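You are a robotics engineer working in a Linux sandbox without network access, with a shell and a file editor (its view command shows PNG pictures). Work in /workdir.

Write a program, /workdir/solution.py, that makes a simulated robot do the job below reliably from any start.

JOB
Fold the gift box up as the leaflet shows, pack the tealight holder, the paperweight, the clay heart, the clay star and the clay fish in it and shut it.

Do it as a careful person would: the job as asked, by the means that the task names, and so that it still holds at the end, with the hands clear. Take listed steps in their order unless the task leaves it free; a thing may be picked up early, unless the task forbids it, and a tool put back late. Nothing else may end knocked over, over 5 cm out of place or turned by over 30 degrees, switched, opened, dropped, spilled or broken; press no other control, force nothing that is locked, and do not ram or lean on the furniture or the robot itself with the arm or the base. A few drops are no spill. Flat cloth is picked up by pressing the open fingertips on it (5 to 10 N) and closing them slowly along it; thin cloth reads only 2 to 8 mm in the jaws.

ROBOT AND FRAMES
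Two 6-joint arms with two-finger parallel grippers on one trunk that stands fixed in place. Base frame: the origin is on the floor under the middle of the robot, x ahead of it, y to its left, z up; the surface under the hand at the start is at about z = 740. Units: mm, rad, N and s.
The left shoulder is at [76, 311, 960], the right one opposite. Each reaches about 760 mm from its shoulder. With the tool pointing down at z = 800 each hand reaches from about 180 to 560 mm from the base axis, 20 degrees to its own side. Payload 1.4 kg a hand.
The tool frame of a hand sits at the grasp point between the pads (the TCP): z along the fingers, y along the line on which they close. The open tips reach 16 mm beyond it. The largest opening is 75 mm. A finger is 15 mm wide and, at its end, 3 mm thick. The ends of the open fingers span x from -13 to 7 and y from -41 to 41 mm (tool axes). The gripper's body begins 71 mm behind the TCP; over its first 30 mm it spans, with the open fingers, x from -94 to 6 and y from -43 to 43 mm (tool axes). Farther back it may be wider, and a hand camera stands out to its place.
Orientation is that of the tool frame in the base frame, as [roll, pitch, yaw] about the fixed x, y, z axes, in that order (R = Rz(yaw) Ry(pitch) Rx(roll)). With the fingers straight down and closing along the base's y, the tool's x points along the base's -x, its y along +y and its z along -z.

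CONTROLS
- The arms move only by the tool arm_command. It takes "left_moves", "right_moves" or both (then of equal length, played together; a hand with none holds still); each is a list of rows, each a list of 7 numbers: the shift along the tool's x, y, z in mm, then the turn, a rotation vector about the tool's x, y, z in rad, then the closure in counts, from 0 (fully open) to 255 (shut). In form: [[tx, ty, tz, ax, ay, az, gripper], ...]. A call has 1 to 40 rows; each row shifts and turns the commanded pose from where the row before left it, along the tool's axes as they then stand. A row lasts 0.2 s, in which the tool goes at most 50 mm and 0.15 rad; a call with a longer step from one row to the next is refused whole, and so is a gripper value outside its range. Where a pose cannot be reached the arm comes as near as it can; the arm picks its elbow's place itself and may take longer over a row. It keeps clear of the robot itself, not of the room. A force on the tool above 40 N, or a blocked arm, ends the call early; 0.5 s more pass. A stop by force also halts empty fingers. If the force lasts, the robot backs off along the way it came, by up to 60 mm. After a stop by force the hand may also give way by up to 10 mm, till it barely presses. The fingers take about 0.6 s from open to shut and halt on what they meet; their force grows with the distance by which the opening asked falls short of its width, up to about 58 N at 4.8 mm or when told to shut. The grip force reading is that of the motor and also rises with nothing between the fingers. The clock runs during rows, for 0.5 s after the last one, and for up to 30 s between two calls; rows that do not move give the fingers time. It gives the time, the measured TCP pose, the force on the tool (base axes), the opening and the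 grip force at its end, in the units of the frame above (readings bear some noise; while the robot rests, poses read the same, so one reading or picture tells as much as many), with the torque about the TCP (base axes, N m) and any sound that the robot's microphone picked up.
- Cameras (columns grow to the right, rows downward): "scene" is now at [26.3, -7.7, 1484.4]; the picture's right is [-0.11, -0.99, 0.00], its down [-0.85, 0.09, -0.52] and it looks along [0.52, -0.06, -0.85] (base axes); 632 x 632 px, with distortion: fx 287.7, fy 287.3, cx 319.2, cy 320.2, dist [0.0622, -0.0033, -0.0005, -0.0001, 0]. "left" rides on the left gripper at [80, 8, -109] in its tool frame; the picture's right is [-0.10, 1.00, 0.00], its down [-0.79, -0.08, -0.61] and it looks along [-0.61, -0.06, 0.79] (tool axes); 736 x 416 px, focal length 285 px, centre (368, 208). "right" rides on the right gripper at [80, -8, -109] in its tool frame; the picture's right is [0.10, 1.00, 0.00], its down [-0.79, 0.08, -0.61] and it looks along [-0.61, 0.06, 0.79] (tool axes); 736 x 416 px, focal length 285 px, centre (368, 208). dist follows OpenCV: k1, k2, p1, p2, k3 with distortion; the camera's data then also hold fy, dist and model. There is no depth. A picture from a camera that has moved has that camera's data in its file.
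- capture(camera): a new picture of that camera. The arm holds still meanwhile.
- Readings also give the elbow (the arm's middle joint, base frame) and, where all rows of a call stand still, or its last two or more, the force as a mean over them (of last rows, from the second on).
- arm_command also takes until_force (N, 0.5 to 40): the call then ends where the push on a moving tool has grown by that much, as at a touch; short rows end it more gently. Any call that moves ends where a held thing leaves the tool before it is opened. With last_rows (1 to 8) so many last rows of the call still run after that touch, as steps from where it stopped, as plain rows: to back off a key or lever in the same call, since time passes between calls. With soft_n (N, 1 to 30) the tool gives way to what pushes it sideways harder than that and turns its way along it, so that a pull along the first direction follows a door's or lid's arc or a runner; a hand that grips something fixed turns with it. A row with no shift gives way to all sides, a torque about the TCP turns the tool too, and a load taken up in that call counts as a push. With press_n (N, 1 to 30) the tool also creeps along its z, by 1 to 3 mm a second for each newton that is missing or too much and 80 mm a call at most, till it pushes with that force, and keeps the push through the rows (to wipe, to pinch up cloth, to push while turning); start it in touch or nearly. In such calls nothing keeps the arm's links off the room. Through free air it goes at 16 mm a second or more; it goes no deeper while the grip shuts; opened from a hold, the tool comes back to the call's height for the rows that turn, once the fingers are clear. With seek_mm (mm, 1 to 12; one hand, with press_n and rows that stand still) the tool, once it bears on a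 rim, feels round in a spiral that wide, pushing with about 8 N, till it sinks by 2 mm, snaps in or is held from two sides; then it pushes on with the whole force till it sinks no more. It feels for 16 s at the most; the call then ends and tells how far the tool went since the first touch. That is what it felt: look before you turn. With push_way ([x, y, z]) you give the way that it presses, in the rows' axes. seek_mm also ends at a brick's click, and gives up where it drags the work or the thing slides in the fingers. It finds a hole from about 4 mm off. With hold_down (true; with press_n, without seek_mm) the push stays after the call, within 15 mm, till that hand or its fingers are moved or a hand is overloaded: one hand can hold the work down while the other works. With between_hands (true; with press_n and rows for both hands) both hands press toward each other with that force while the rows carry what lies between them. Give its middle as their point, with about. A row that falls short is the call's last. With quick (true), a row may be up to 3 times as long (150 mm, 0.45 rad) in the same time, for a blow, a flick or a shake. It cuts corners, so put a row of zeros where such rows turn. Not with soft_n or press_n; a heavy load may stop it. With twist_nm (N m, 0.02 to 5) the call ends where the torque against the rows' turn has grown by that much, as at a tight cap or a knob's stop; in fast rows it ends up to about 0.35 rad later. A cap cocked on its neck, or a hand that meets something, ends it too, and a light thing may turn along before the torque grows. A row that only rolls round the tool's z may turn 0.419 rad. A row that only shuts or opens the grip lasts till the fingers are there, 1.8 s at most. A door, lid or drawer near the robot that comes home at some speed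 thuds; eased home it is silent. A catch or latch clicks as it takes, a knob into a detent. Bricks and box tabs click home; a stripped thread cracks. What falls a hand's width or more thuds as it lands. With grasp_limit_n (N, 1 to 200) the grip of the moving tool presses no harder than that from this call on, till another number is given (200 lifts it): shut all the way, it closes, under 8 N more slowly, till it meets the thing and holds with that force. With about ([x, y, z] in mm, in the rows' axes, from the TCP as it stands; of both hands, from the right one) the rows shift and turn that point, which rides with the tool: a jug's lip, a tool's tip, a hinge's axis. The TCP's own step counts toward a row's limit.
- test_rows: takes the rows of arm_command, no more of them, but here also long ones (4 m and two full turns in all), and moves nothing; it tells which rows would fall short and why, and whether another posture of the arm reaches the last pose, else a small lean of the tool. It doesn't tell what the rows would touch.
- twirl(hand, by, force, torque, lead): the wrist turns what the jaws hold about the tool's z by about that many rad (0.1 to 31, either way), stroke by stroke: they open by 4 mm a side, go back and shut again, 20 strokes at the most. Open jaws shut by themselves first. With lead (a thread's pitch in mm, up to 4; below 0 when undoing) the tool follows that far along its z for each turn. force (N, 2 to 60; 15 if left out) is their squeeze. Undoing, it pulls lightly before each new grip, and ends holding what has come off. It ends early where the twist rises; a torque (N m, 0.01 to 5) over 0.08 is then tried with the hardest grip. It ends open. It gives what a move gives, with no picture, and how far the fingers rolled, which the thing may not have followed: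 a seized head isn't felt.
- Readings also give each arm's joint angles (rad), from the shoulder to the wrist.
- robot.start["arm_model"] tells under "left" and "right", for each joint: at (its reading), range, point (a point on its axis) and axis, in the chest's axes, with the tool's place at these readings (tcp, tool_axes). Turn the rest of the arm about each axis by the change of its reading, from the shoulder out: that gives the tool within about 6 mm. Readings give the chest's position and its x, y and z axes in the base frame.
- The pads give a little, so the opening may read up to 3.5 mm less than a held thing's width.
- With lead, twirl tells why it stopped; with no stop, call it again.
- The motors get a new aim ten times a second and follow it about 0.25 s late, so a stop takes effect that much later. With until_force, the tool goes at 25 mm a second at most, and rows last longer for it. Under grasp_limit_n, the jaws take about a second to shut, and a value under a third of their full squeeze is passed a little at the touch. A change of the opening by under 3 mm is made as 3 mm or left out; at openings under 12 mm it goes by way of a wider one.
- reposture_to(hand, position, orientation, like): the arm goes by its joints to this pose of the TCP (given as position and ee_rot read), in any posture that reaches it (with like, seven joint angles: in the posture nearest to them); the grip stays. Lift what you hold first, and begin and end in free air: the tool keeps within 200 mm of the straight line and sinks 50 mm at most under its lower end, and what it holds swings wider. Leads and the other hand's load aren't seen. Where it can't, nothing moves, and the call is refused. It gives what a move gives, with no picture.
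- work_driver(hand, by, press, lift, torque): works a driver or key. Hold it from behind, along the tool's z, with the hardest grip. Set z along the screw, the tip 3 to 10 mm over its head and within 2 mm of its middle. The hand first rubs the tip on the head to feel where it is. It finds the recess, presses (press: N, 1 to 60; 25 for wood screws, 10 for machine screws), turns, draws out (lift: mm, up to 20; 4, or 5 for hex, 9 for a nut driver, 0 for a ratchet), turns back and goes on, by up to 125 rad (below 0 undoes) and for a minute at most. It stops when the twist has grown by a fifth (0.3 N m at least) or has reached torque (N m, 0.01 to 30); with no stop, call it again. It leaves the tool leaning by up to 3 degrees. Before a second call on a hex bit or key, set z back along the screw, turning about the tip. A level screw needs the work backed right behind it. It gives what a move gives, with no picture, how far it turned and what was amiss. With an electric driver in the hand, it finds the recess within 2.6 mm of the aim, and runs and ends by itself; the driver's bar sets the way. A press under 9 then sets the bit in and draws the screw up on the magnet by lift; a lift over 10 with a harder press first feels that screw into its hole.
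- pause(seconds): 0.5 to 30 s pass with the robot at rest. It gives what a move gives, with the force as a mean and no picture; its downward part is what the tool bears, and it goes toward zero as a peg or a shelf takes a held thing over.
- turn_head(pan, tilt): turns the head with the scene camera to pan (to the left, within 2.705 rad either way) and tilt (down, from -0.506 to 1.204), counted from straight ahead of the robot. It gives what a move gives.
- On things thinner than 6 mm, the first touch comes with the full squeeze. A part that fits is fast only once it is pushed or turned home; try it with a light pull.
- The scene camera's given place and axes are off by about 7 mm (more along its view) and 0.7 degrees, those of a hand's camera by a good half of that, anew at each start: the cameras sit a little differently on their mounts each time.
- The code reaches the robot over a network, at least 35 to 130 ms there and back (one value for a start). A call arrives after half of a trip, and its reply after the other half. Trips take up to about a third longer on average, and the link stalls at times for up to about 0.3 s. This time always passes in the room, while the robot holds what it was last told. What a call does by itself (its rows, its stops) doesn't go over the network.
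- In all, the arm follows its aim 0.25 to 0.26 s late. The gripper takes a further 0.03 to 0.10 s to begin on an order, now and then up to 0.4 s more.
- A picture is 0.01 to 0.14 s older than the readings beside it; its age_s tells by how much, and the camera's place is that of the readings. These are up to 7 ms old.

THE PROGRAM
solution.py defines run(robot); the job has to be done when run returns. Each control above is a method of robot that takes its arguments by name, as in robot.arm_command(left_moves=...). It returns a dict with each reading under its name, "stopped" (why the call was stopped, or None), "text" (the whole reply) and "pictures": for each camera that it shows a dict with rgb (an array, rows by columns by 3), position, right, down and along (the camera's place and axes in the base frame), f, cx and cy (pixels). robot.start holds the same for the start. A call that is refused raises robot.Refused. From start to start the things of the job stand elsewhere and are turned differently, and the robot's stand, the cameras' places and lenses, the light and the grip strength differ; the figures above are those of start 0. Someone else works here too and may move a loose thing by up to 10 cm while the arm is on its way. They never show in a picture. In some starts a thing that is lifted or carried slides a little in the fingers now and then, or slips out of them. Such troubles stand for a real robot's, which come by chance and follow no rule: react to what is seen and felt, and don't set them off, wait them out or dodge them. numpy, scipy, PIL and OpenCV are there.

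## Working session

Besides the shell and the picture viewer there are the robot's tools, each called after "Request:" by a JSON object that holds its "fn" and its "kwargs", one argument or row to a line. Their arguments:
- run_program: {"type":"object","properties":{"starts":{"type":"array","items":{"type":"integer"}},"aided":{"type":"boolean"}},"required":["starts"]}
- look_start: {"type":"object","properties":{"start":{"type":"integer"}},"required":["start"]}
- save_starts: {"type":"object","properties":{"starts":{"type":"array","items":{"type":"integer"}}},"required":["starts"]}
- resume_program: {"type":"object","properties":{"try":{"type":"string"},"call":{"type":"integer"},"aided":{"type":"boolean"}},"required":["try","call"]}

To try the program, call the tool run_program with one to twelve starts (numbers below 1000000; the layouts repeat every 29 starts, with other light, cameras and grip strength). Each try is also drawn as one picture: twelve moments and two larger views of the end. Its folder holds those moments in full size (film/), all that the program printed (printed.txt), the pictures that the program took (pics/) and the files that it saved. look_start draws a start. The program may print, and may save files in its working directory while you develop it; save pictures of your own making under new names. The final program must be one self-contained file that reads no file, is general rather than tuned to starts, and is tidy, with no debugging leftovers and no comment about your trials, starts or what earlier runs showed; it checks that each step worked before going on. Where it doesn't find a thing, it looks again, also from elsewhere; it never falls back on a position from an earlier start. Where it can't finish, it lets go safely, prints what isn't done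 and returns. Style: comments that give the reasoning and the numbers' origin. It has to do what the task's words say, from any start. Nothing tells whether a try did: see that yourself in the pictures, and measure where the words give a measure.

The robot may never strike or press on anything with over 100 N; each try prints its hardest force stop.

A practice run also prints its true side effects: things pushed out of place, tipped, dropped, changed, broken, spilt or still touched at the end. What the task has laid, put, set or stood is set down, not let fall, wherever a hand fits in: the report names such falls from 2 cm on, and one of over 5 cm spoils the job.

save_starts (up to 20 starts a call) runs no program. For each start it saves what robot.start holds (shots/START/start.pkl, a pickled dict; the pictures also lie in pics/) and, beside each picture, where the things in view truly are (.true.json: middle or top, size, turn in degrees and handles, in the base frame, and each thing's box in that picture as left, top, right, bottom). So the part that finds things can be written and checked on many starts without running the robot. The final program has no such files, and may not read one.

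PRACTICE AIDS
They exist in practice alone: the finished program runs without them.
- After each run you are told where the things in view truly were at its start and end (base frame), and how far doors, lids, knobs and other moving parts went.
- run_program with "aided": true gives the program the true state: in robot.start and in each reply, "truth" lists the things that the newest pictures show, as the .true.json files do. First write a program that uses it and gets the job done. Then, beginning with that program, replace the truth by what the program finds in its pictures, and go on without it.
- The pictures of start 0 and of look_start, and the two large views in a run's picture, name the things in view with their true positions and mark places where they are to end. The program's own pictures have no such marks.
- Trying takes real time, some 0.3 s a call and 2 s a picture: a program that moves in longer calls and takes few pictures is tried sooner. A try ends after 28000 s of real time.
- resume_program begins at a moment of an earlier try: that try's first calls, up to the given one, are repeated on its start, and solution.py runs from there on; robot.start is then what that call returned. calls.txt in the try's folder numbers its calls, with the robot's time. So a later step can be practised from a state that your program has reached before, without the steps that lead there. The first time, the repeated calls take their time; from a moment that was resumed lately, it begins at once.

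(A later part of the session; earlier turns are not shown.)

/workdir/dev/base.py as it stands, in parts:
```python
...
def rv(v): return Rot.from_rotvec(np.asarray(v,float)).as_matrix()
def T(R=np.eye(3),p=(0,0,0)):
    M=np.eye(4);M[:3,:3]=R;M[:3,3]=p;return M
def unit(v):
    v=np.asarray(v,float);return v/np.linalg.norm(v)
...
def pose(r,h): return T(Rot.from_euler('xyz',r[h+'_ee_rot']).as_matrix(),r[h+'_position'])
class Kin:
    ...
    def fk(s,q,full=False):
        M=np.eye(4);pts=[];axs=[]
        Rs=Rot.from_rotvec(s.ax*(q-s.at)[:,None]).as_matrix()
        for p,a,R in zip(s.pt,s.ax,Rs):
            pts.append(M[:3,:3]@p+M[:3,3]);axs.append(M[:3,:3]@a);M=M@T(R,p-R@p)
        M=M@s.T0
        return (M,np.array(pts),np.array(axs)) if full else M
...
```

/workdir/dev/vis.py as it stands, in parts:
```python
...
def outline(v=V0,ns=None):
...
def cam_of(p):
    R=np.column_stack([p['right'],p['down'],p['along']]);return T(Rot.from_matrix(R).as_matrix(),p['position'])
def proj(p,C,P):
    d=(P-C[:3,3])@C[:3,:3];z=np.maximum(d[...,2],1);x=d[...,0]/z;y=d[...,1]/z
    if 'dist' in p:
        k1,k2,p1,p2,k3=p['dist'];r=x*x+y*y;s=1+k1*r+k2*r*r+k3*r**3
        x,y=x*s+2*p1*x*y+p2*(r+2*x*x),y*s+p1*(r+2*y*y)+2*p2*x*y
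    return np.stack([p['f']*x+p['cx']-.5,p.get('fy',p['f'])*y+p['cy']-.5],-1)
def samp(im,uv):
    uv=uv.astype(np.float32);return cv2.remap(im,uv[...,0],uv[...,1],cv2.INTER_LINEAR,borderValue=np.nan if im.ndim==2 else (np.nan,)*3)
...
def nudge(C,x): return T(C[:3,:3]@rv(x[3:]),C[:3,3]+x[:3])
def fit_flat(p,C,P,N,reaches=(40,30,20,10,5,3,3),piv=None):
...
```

```bash
cd /workdir; cat > tmp/cal1.py <<'E'
import sys,pickle;sys.path.insert(0,'dev')
from vis import *
np.set_printoptions(precision=2,suppress=True,linewidth=170)
P,N,_=outline();out={}
for st in (18,28):
    L=pickle.load(open(f'runs/006_start{st}/log.pkl','rb'))
    b=[t for t in L[0][2]['truth'] if t['name']=='gift box'][0]
    B=T(rv([0,0,np.radians(b['yaw']+180)]),[*b['centre'][:2],740]);Bi=np.linalg.inv(B)
    for h in('left','right'):
        D=[];E=None
        S=[r for c,_,r in L if c==h]
        for rep in range(2):
          D=[]
          for r in S:
            p=r['pictures'][h];C0=Bi@cam_of(p)
            C,ok,rms,e,n=fit_flat(p,C0 if E is None else C0@E,P,N,*([(15,10,5,3,3)] if rep else []))
            if ok.sum()>100 and rms<.3: D.append((r,B@C,np.linalg.inv(C0)@C,ok.sum(),rms))
          E=T(rv(np.median([Rot.from_matrix(d[2][:3,:3]).as_rotvec() for d in D],0)),np.median([d[2][:3,3] for d in D],0))
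        print(st,h,len(D))
        out[st,h]=[]
        for r,C,_,k,rms in D:
            Tr=pose(r['reading'],h);M=np.linalg.inv(Tr)@cam_of(r['pictures'][h]);Et=np.linalg.inv(Tr)@C@np.linalg.inv(M)
            out[st,h].append((np.array(r['reading'][h+'_joint angles'])[Kin.J],Tr,M,C,r['cmd']))
            if st==18: print(out[st,h][-1][0],Et[:3,3],np.degrees(Rot.from_matrix(Et[:3,:3]).as_rotvec()),k,round(rms,2),Tr[:3,3]-r['cmd'][:3,3])
        print(M)
pickle.dump(out,open('tmp/cal.pkl','wb'))
E
python3 tmp/cal1.py
```

```text
18 left 19
[ 0.33  0.05  2.39  0.31  1.65 -0.45] [6.23 4.71 3.7 ] [ 1.12  5.27 -1.87] 285 0.14 [-0.82 -0.12 -0.91]
[0.12 0.99 0.98 1.3  1.03 1.27] [-4.11 -0.14 -1.9 ] [-4.36 -0.16 -4.7 ] 150 0.15 [-1.22  0.98  2.24]
[ 0.55  0.83  1.01  0.99  1.33 -0.5 ] [13.    9.68  0.49] [ 1.06  5.61 -3.49] 171 0.15 [ 0.47  2.58 -3.75]
[ 0.46  0.54  1.74  0.38  1.22 -0.15] [ 8.29 13.05  2.18] [-0.77  5.45 -3.83] 182 0.16 [ 0.17 -0.59 -1.93]
[ 0.54  0.49  1.85  1.08  1.69 -0.11] [ 0.77 13.68 -7.36] [-0.62  4.86 -1.9 ] 153 0.18 [1.96 1.15 0.26]
[ 0.28  0.76  1.09  1.28  1.39 -1.27] [ 5.69  0.74 -1.78] [ 4.3   2.78 -3.07] 216 0.15 [ 1.3  -0.84  2.67]
[ 0.15  0.43  1.67  0.97  1.43 -0.75] [ 2.36  1.28 -1.77] [ 2.62  4.59 -2.83] 259 0.13 [-0.19  0.79 -1.75]
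[0.72 0.25 2.13 0.48 1.55 0.61] [-4.9  19.3   2.54] [-4.45  3.54 -2.32] 298 0.16 [-0.22  1.49  0.22]
[ 0.54  0.5   1.92  0.44  1.71 -1.28] [ 9.96 -0.14  3.91] [ 4.78  2.82 -1.29] 122 0.16 [-0.9  -0.11  0.89]
[0.04 0.41 1.86 0.74 1.37 1.33] [-2.2   2.74  2.83] [-5.15 -0.09 -3.14] 147 0.11 [ 0.63  1.11 -2.36]
[ 0.26  0.35  2.1   0.55  1.55 -0.23] [ 2.17  5.33 -1.47] [ 0.04  5.35 -2.24] 247 0.15 [ 1.2   0.16 -0.35]
[ 0.86  0.36  2.17  0.64  1.91 -0.92] [15.47  8.38  2.48] [ 3.22  4.12 -0.69] 197 0.15 [ 1.24  1.28 -1.4 ]
[ 0.9   0.37  2.09  0.6   1.85 -0.41] [12.53 15.59  2.3 ] [ 0.74  5.42 -0.84] 127 0.18 [0.59 2.32 1.94]
[ 0.89  0.73  1.23  1.38  1.59 -1.28] [19.27  2.13 -3.04] [ 4.52  3.05 -2.41] 134 0.18 [ 0.44 -0.22  0.81]
[ 0.51  0.1   2.59 -0.06  1.71 -1.52] [ 8.81 -5.39  9.5 ] [ 5.32  1.55 -1.4 ] 142 0.2 [-1.06 -2.66 -0.73]
[ 0.93  0.48  1.88  1.01  1.98 -1.24] [17.25  4.06  2.01] [ 4.13  2.91 -0.44] 122 0.07 [0.12 2.   1.68]
[ 0.94  0.56  1.8   1.07  1.88 -1.  ] [17.71  8.36 -0.73] [ 3.4   4.02 -0.9 ] 103 0.11 [2.83 1.18 0.58]
[ 0.2   0.68  1.54  0.8   1.17 -1.73] [ 6.23 -2.99  0.43] [ 4.95  0.69 -4.37] 200 0.17 [-0.77 -0.09  0.83]
[-0.08  0.43  2.29 -0.05  1.03  1.42] [-4.55  3.99 10.08] [-4.6  -0.66 -4.88] 122 0.17 [ 0.62  1.34 -1.8 ]
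[[  -0.1    -0.79   -0.61   80.21]
 [   1.     -0.08   -0.06    7.84]
 [   0.     -0.61    0.79 -109.33]
 [   0.      0.      0.      1.  ]]
18 right 21
[0.8  0.71 1.52 0.38 1.71 1.63] [-17.1   -8.18   8.63] [ 3.39 -2.   -1.61] 135 0.13 [-3.09 -1.19  0.76]
[0.79 0.62 1.48 1.   1.63 0.1 ] [ -6.53 -11.18   1.43] [ 2.48  2.23 -1.25] 206 0.17 [ 0.25  1.69 -2.94]
[ 0.25  0.74  1.38  1.06  1.06 -0.48] [-7.71 -5.68  0.46] [0.85 2.67 0.3 ] 236 0.15 [ 0.12 -0.61  0.07]
[ 0.55  0.34  1.92  0.86  1.56 -0.01] [-7.38 -9.04  0.39] [ 2.2   2.42 -1.22] 241 0.15 [-0.05 -0.46 -1.5 ]
[0.71 0.56 1.79 0.49 1.22 1.11] [-16.73 -10.4    3.15] [ 4.01 -0.74 -0.03] 197 0.19 [ 1.38 -2.69  0.82]
[ 0.78  0.33  1.95  0.67  1.55 -0.28] [ -1.68 -11.27   2.19] [ 1.28  3.04 -0.96] 132 0.17 [ 1.64 -1.15 -2.64]
[ 0.98  0.21  2.2   0.57  1.95 -1.22] [ 3.78 -2.35  5.47] [-1.43  2.27 -2.07] 181 0.12 [-1.82 -0.11 -1.33]
[0.67 0.16 2.25 0.44 1.65 1.78] [-16.77  -3.97   6.99] [ 2.73 -2.52 -1.51] 149 0.13 [-1.21 -0.59 -2.17]
[0.52 0.55 1.79 0.42 1.17 0.96] [-14.06  -8.85   4.07] [ 3.82 -0.08  0.18] 137 0.15 [-0.32  0.51  0.88]
[0.57 0.74 1.25 1.16 1.94 0.02] [-9.12 -8.81  1.36] [ 1.99  1.9  -1.88] 124 0.17 [-1.21 -0.85 -1.63]
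[0.5  0.63 1.5  0.72 1.47 0.05] [-5.61 -6.89  4.12] [ 2.23  2.75 -0.92] 138 0.13 [-0.17 -0.87 -0.74]
[0.79 0.56 1.61 1.07 2.01 0.71] [-13.74  -9.28   3.28] [ 3.08  0.06 -1.97] 182 0.19 [-0.1  -1.39 -2.44]
[0.55 0.36 2.08 0.74 1.48 1.54] [-15.82  -2.8    2.6 ] [ 3.12 -2.2  -0.99] 130 0.14 [ 0.24 -0.74 -1.02]
[0.93 0.64 1.63 0.53 1.56 1.06] [-15.43 -13.96   5.34] [ 4.13 -0.45 -1.06] 215 0.21 [ 0.99 -1.49  1.57]
[0.42 0.04 2.49 0.36 1.4  1.62] [-15.17  -2.79   6.07] [ 3.08 -2.04 -0.74] 142 0.14 [ 0.96 -0.55 -0.62]
[0.69 0.56 1.6  1.11 1.55 0.3 ] [-10.77 -11.3   -0.6 ] [ 3.04  1.37 -0.79] 230 0.14 [ 1.51 -1.62  1.01]
[0.61 0.86 1.2  1.22 1.33 1.59] [-15.02  -2.17   1.61] [ 2.84 -2.54 -0.57] 106 0.15 [ 1.04 -0.75  1.37]
[0.88 0.56 1.69 0.68 1.59 1.57] [-19.42  -7.64   6.3 ] [ 3.51 -2.24 -1.12] 201 0.14 [-0.48 -1.28 -0.93]
[0.21 0.48 1.7  0.95 1.53 0.93] [-10.04  -2.27   1.64] [ 3.51  0.05 -0.94] 108 0.16 [ 0.37 -1.39 -1.81]
[0.5  1.   0.75 1.39 1.91 0.55] [-11.16  -6.9    2.19] [ 2.83  0.99 -1.8 ] 112 0.13 [ 0.32 -0.48  0.67]
[-0.11 -0.02  2.39  0.52  1.06  0.84] [-8.54 -2.73  7.1 ] [3.27 0.57 0.38] 154 0.1 [-0.42 -0.22 -0.22]
[[   0.1    -0.79   -0.61   79.9 ]
 [   1.      0.08    0.06   -7.94]
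 [  -0.     -0.61    0.79 -109.15]
 [   0.      0.      0.      1.  ]]
28 left 21
[[  -0.1    -0.79   -0.61   80.01]
 [   1.     -0.07   -0.06    8.04]
 [   0.     -0.61    0.79 -108.68]
 [   0.      0.      0.      1.  ]]
28 right 22
[[   0.1    -0.79   -0.61   80.25]
 [   1.      0.08    0.06   -7.25]
 [  -0.     -0.61    0.79 -109.62]
 [   0.      0.      0.      1.  ]]
```

```bash
cd /workdir; cat > tmp/cal2.py <<'E'
import sys,pickle;sys.path.insert(0,'dev')
from vis import *
np.set_printoptions(precision=2,suppress=True,linewidth=170)
out=pickle.load(open('tmp/cal.pkl','rb'))
def X(x): return T(rv(x[3:]),x[:3])
for (st,h),D in out.items():
    K=Kin(pickle.load(open(f'shots/{st}/start.pkl','rb')),h)
    print('==',st,h,'fk err',np.abs([K.fk(d[0])[:3,3]-d[1][:3,3] for d in D]).max(0))
    def grav(q):
        M,pts,axs=K.fk(q,True)
        ms=[(1.4,(pts[1]+pts[2])/2,2),(1.0,(pts[2]+pts[3])/2,3),(.45,pts[4],4),(.4,pts[5],5),(.7,(pts[5]+M[:3,3])/2,6)]
        return np.array([sum(m*9.81e-3*np.cross(c-pts[j],[0,0,-1])@axs[j] for m,c,l in ms if l>j) for j in range(6)])
    G=[grav(d[0]) for d in D]
    def res(x,mask):
        x=x*mask;r=[]
        for (q,Tr,M,C,_),g in zip(D,G):
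            q2=q+x[:6]+x[18:24]*g+x[24:30]*np.tanh(g/.1)+x[30:36]*(q-[0,.6,1.6,.8,1.57,0])
            Tt=T(np.eye(3),[400,0,740])@X(x[6:12])@T(np.eye(3),[-400,0,-740])@K.fk(q2)@np.linalg.inv(K.fk(q))@Tr
            E=np.linalg.inv(Tt)@C@np.linalg.inv(M@X(x[12:18]))
            r.append(np.r_[E[:3,3],200*Rot.from_matrix(E[:3,:3]).as_rotvec()])
        return np.array(r)
    sig=np.r_[[.05]*6,[5]*3,[.01]*3,[3]*3,[.007]*3,[.01]*6,[.01]*6,[.02]*6]
    for name,m in [('off+cam',[1,0,1,0,0,0]),('+base',[1,1,1,0,0,0]),('+grav',[1,0,1,1,0,0]),('+backl',[1,0,1,1,1,0]),('grav+base',[1,1,1,1,0,0]),('all',[1,1,1,1,1,1])]:
        mask=np.repeat(m,6)
        o=least_squares(lambda x:np.r_[res(x*sig,mask).ravel(),x*.7],np.zeros(36));x=o.x*sig
        print(name,'rms',res(x,mask).std(0),'off',np.degrees(x[:6]),'cam',x[12:15],np.degrees(x[15:18]))
        if name in('+backl','all'): print('     base',x[6:9],np.degrees(x[9:12]),'k',np.degrees(x[18:24]),'b',np.degrees(x[24:30]),'sc',x[30:]*100)
E
python3 tmp/cal2.py
```

```text
== 18 left fk err [0.56 0.45 0.74]
off+cam rms [4.83 5.13 2.21 1.44 1.24 0.57] off [-0.81  2.89 -5.11  6.96  1.19  1.31] cam [ 3.86 -3.55  2.48] [ 0.33  0.05 -0.28]
+base rms [0.89 0.81 0.54 0.55 0.71 0.49] off [-0.78  0.29  0.23  5.27  1.09  2.1 ] cam [ 2.87  2.46 -2.9 ] [-0.11  0.05 -0.15]
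+grav rms [4.08 4.09 1.8  1.78 1.84 0.65] off [-0.83  3.84 -3.47  7.24  1.37  1.3 ] cam [ 3.34 -4.64  3.39] [-0.19  0.01 -0.28]
+backl rms [4.08 4.02 1.83 1.77 1.81 0.63] off [-0.82  3.64 -3.29  7.31  1.4   1.32] cam [ 3.36 -4.81  3.58] [-0.2   0.   -0.27]
     base [ 0. -0.  0.] [-0. -0. -0.] k [-0.   -0.06 -0.52  1.29 -2.56  0.05] b [ 0.    0.14 -0.13 -0.01  0.29  0.41] sc [0. 0. 0. 0. 0. 0.]
grav+base rms [0.63 0.49 0.34 0.32 0.29 0.34] off [-0.96 -0.44  0.1   5.33  0.96  1.89] cam [ 2.75  1.5  -0.91] [ 0.07  0.04 -0.15]
all rms [0.47 0.44 0.31 0.28 0.28 0.29] off [-0.71  0.18  0.03  5.27  1.03  2.  ] cam [ 2.73  2.28 -1.82] [ 0.02  0.03 -0.16]
     base [19.77 -8.   -1.5 ] [ 0.02 -0.76 -0.73] k [0.   0.01 0.06 0.17 0.22 0.01] b [-0.    0.01  0.    0.07  0.11  0.14] sc [-0.6  -0.19 -0.63 -0.76 -0.21  0.05]
== 18 right fk err [0.45 0.86 0.78]
off+cam rms [2.85 2.69 2.02 0.99 1.1  0.54] off [-0.28  1.48 -2.29  3.36  1.75 -1.29] cam [-0.79  5.27  8.34] [-0.15 -0.45 -0.33]
+base rms [0.56 0.66 0.43 0.74 0.56 0.49] off [-0.04  0.39  0.55  2.49  1.43 -0.52] cam [-1.44  5.78  3.87] [-0.37 -0.35 -0.24]
+grav rms [2.24 2.43 1.48 1.11 0.99 0.49] off [-0.33  2.32 -2.68  3.36  1.92 -1.32] cam [-0.65  4.15  8.62] [-0.08 -0.24 -0.23]
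+backl rms [2.23 2.43 1.47 1.08 0.98 0.5 ] off [-0.32  2.23 -2.62  3.36  1.89 -1.31] cam [-0.69  4.1   8.66] [-0.06 -0.26 -0.24]
     base [0. 0. 0.] [-0. -0. -0.] k [ 0.   -0.09  0.01  1.21 -0.8  -0.03] b [ 0.    0.09 -0.1   0.02  0.2   0.03] sc [0. 0. 0. 0. 0. 0.]
grav+base rms [0.48 0.61 0.38 0.29 0.32 0.41] off [-0.04  0.04  0.38  2.64  1.52 -0.55] cam [-1.35  4.76  5.39] [-0.22 -0.31 -0.22]
all rms [0.4  0.57 0.39 0.22 0.27 0.35] off [ 0.14  0.28  0.06  2.81  1.49 -0.49] cam [-1.48  4.93  5.33] [-0.26 -0.33 -0.22]
     base [13.    4.95  1.72] [ 0.13 -0.76  0.53] k [-0.    0.01  0.01  0.24  0.1  -0.02] b [-0.    0.01  0.    0.15  0.02 -0.1 ] sc [-0.47  0.01 -0.2  -0.37 -0.73 -0.15]
== 28 left fk err [0.4  0.66 0.78]
off+cam rms [3.45 2.36 0.97 1.13 1.13 0.65] off [-0.44  1.08 -1.6   2.51  0.19 -2.37] cam [ 0.46 -1.89 -1.96] [-0.28  0.02  0.11]
+base rms [0.92 0.71 0.48 0.55 0.79 0.48] off [-0.3   0.46  0.95  1.68 -0.03 -1.68] cam [-0.01  0.08 -4.54] [-0.52  0.07  0.12]
+grav rms [2.8  2.04 0.92 1.01 1.11 0.57] off [-0.5   1.06 -1.12  2.57  0.14 -2.45] cam [ 0.11 -2.73 -0.84] [-0.42  0.05  0.14]
+backl rms [2.8  2.   0.93 1.04 1.03 0.57] off [-0.49  0.95 -1.08  2.59  0.13 -2.45] cam [ 0.13 -2.79 -0.78] [-0.39  0.06  0.14]
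     base [-0.  0. -0.] [0. 0. 0.] k [ 0.    0.   -0.16  1.09 -1.47 -0.02] b [-0.    0.04 -0.04 -0.09  0.17 -0.02] sc [0. 0. 0. 0. 0. 0.]
grav+base rms [0.65 0.49 0.41 0.34 0.34 0.44] off [-0.38 -0.61  1.01  1.74 -0.05 -1.8 ] cam [-0.06 -0.72 -2.94] [-0.35  0.07  0.12]
all rms [0.54 0.37 0.37 0.22 0.29 0.46] off [-0.17 -0.2   0.89  1.62 -0.03 -1.75] cam [-0.12 -0.25 -3.54] [-0.37  0.06  0.1 ]
     base [11.6  -3.21  3.43] [-0.05 -0.89 -0.56] k [-0.    0.05  0.    0.27  0.08 -0.01] b [-0.   -0.01  0.04  0.12  0.19 -0.09] sc [-0.6  -0.36 -0.31 -0.27  0.06  0.  ]
== 28 right fk err [0.52 0.52 0.55]
off+cam rms [1.25 1.71 1.02 0.88 0.83 0.7 ] off [-0.8   0.25  0.46  0.11  0.39  3.73] cam [ 3.18  2.7  -1.38] [ 0.35 -0.23 -0.16]
+base rms [0.73 0.5  0.35 0.63 0.55 0.55] off [-0.65  0.54  1.41 -0.39 -0.26  4.4 ] cam [ 2.92  2.48 -1.46] [ 0.25 -0.18 -0.15]
+grav rms [1.03 1.37 0.99 0.57 0.76 0.64] off [-0.79 -0.25 -0.38  0.33  0.46  3.76] cam [3.28 1.67 0.29] [ 0.35 -0.09 -0.11]
+backl rms [1.01 1.37 0.99 0.57 0.74 0.6 ] off [-0.79 -0.25 -0.37  0.37  0.46  3.78] cam [3.25 1.59 0.36] [ 0.35 -0.09 -0.1 ]
     base [ 0. -0. -0.] [ 0. -0. -0.] k [ 0.    0.03  0.13  0.8  -0.46  0.02] b [ 0.   -0.01 -0.01  0.02  0.11  0.25] sc [0. 0. 0. 0. 0. 0.]
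grav+base rms [0.59 0.46 0.35 0.28 0.3  0.52] off [-0.67  0.11  1.01 -0.1  -0.17  4.34] cam [ 2.93  1.53 -0.02] [ 0.38 -0.11 -0.12]
all rms [0.55 0.41 0.34 0.22 0.26 0.47] off [-0.51  0.1   0.73  0.15 -0.17  4.39] cam [ 2.86  1.73 -0.16] [ 0.34 -0.1  -0.1 ]
     base [ 5.75 -0.62  5.3 ] [-0.18 -1.03  0.43] k [ 0.    0.04  0.03  0.15  0.13 -0.01] b [-0.    0.    0.03  0.16  0.05 -0.02] sc [-0.43 -0.33 -0.22 -0.36 -0.4  -0.09]
```

```bash
cd /workdir; cat > tmp/tip.py <<'E'
import sys,pickle;sys.path.insert(0,'dev')
from vis import *
np.set_printoptions(precision=2,suppress=True,linewidth=170)
ims=[]
for h in('left','right'):
    Ms=[]
    for s in range(29):
        d=pickle.load(open(f'shots/{s}/start.pkl','rb'));Ms.append(np.linalg.inv(pose(d,h))@cam_of(d['pictures'][h]))
    M=T(Rot.from_matrix([m[:3,:3] for m in Ms]).mean().as_matrix(),np.mean([m[:3,3] for m in Ms],0));print(h,M.round(4).tolist(),np.std([m[:3,3] for m in Ms],0), {pickle.load(open(f'shots/{s}/start.pkl','rb'))['pictures'][h]['f'] for s in range(29)})
    L=pickle.load(open(f'runs/006_start28/log.pkl','rb'))
    im=np.median([r['pictures'][h]['rgb'] for c,_,r in L if c==h],0);p=[r['pictures'][h] for c,_,r in L if c==h][0]
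    im=(255*(im/255)**.6).astype(np.uint8)
    x0,y0,S=250,150,6
    big=cv2.resize(im[y0:y0+110,x0:x0+240],None,fx=S,fy=S,interpolation=cv2.INTER_CUBIC)
    for y in(-41,-37.5,37.5,41):
        for x in(7,-3):
            u=(proj(p,M,np.array([x,y,16.]))-[x0,y0]+.5)*S;cv2.circle(big,tuple(u.astype(int)),3,(255,0,0) if x>0 else (0,255,0),-1)
    ims.append(big)
cv2.imwrite('tmp/m.png',np.vstack(ims)[:,:,::-1])
E
python3 tmp/tip.py
```

```text
left [[-0.0973, -0.787, -0.6092, 80.1127], [0.9953, -0.077, -0.0594, 7.7364], [-0.0001, -0.6121, 0.7908, -109.2931], [0.0, 0.0, 0.0, 1.0]] [0.21 0.26 0.19] {285.0}
right [[0.0976, -0.787, -0.6092, 80.1811], [0.9952, 0.0772, 0.0597, -7.8345], [0.0001, -0.6122, 0.7907, -109.3781], [0.0, 0.0, 0.0, 1.0]] [0.25 0.27 0.15] {285.0}
```

View /workdir/tmp/m.png

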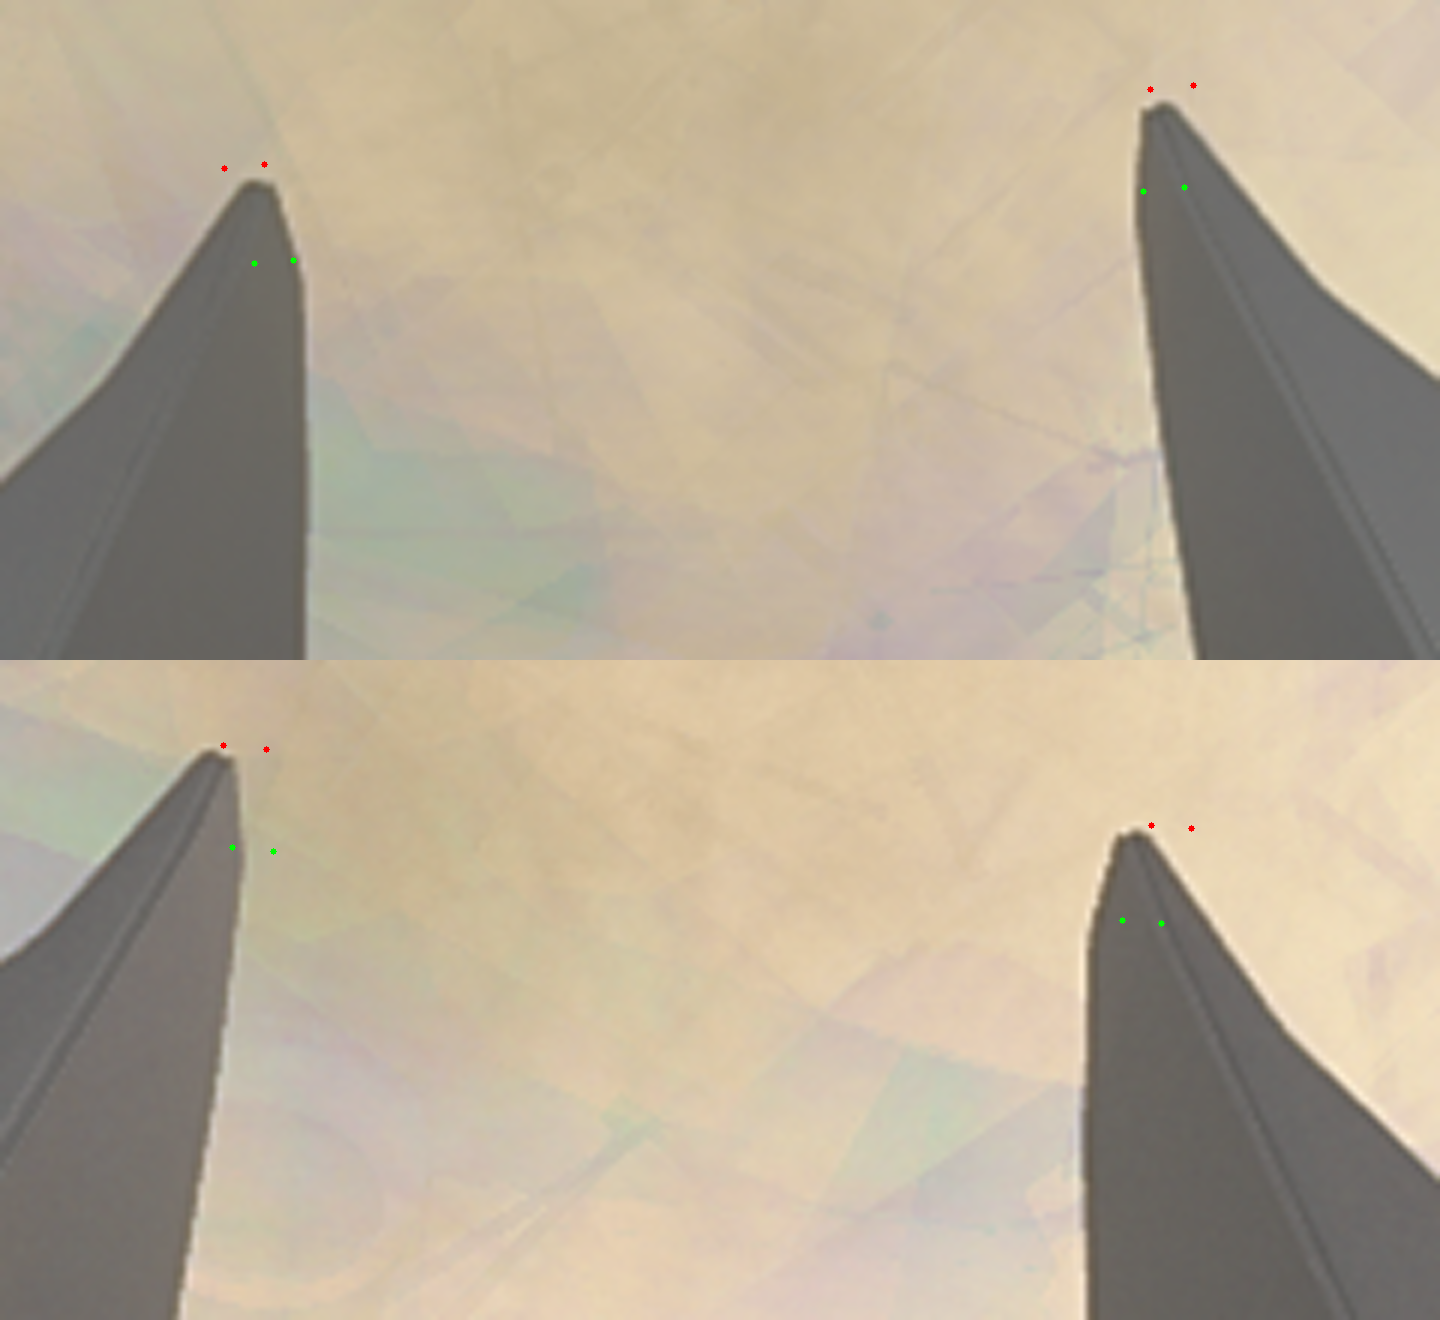

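```bash
cd /workdir; cat >> dev/vis.py <<'E'
def mount(h):
    s=1 if h=='left' else -1
    return T(Rot.from_matrix([[-.0975*s,-.787,-.6092],[.9952,-.0771*s,-.0596*s],[0,-.6121,.7907]]).as_matrix(),[80.15,7.8*s,-109.3])
F0=np.array([6.3,16,2.3,6,-5,-35,6.3,16])
def finger_pts(v,gap):
    xf,zt,t0,t1,xb,xb2,xf2,zt2=v
    line=np.array([(xf2,t1,-4),(xf,t0,zt),(xf,0,zt),(xb,0,zt2),(xb2,0,-14)]);P=[];D=[]
    for a,b,ts in zip(line[:-1],line[1:],(np.linspace(.05,.9,14),(.3,.4,.5,.6,.7),np.linspace(.2,.8,6),np.linspace(.1,.8,12))):
        for t in ts: P.append(a+t*(b-a));D.append(unit(b-a))
    P=np.array(P)+[0,gap/2,0];D=np.array(D)
    return np.vstack([P,P*[1,-1,1]]),np.vstack([D,-D*[1,-1,1]])
def finger_edges(p,gray,M,gap,v=F0):
    P,D=finger_pts(v,gap);uv=proj(p,M,P);t=proj(p,M,P+D)-uv;n=np.c_[t[:,1],-t[:,0]];n/=np.linalg.norm(n,axis=1,keepdims=True);n=-n
    E=[];OK=[]
    for half in np.split(np.arange(len(P)),2):
        sh=np.stack(np.meshgrid(np.arange(-22,22.1),np.arange(-22,22.1)),-1).reshape(-1,1,2)
        sc=np.nan_to_num(np.minimum(samp(gray,uv[half]+sh+1.5*n[half])-samp(gray,uv[half]+sh-1.5*n[half]),.7)).sum(1)
        c=uv[half]+sh[sc.argmax()];s=np.arange(-3.5,3.6,.25)
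        pr=np.exp(samp(gray,c[:,None]+n[half][:,None]*s[None,:,None]));g=pr[:,4:]-pr[:,:-4];w=np.maximum(g-.5*g.max(1,keepdims=True),0)+1e-9
        E.append(c+n[half]*((w*s[2:-2]).sum(1)/w.sum(1))[:,None]);OK.append(pr[:,-1]/pr[:,0]>1.4)
    return np.vstack(E),n,np.concatenate(OK)
E
cat > tmp/tip2.py <<'E'
import sys,pickle;sys.path.insert(0,'dev')
from vis import *
np.set_printoptions(precision=2,suppress=True,linewidth=170)
S=[(h,pickle.load(open(f'shots/{s}/start.pkl','rb'))['pictures'][h]) for s in range(29) for h in('left','right')]
v=F0.copy()
for it in range(2):
    D=[]
    for h,p in S:
        gray=np.log(p['rgb'].astype(np.float32).mean(2)+10);e,n,ok=finger_edges(p,gray,mount(h),75,v)
        if ok.mean()>.85: D.append((h,p,e,n,ok))
    print(len(D))
    sg=np.array([2.3]*3+[.004]*3)
    def f(x):
        P=finger_pts(x[:8],75)[0];r=[(x[:8]-F0)/[3,3,2,3,5,10,1,1],[(x[1]-x[7])*3,(x[0]-x[6])*3]]
        for i,(h,p,e,n,ok) in enumerate(D):
            y=x[8+6*i:][:6];r+=[np.sum((proj(p,nudge(mount(h),y*sg),P)-e)*n,1)[ok]/.5,y]
        return np.concatenate(r)
    o=least_squares(f,np.r_[v,np.zeros(6*len(D))],loss='soft_l1',f_scale=2,max_nfev=12);v=o.x[:8];print(v,np.median(np.abs(o.fun))*.5,(o.x[8:].reshape(-1,6)*sg).std(0),(o.x[8:].reshape(-1,6)*sg).mean(0))
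E
time python3 tmp/tip2.py
```

```text
58
[  6.22  14.72   2.63   5.95  -4.78 -28.24   6.26  15.14] 0.15594321788475168 [2.74 2.18 3.58 0.   0.   0.  ] [-0.62  0.29  0.81  0.    0.   -0.  ]
58
[  6.57  14.14   2.73   6.04  -4.81 -27.67   6.5   14.35] 0.172646011868147 [2.74 2.2  3.34 0.   0.   0.  ] [-0.1   0.29  0.17  0.    0.   -0.  ]
real	0m32.947s
user	0m37.490s
sys	0m0.216s
```

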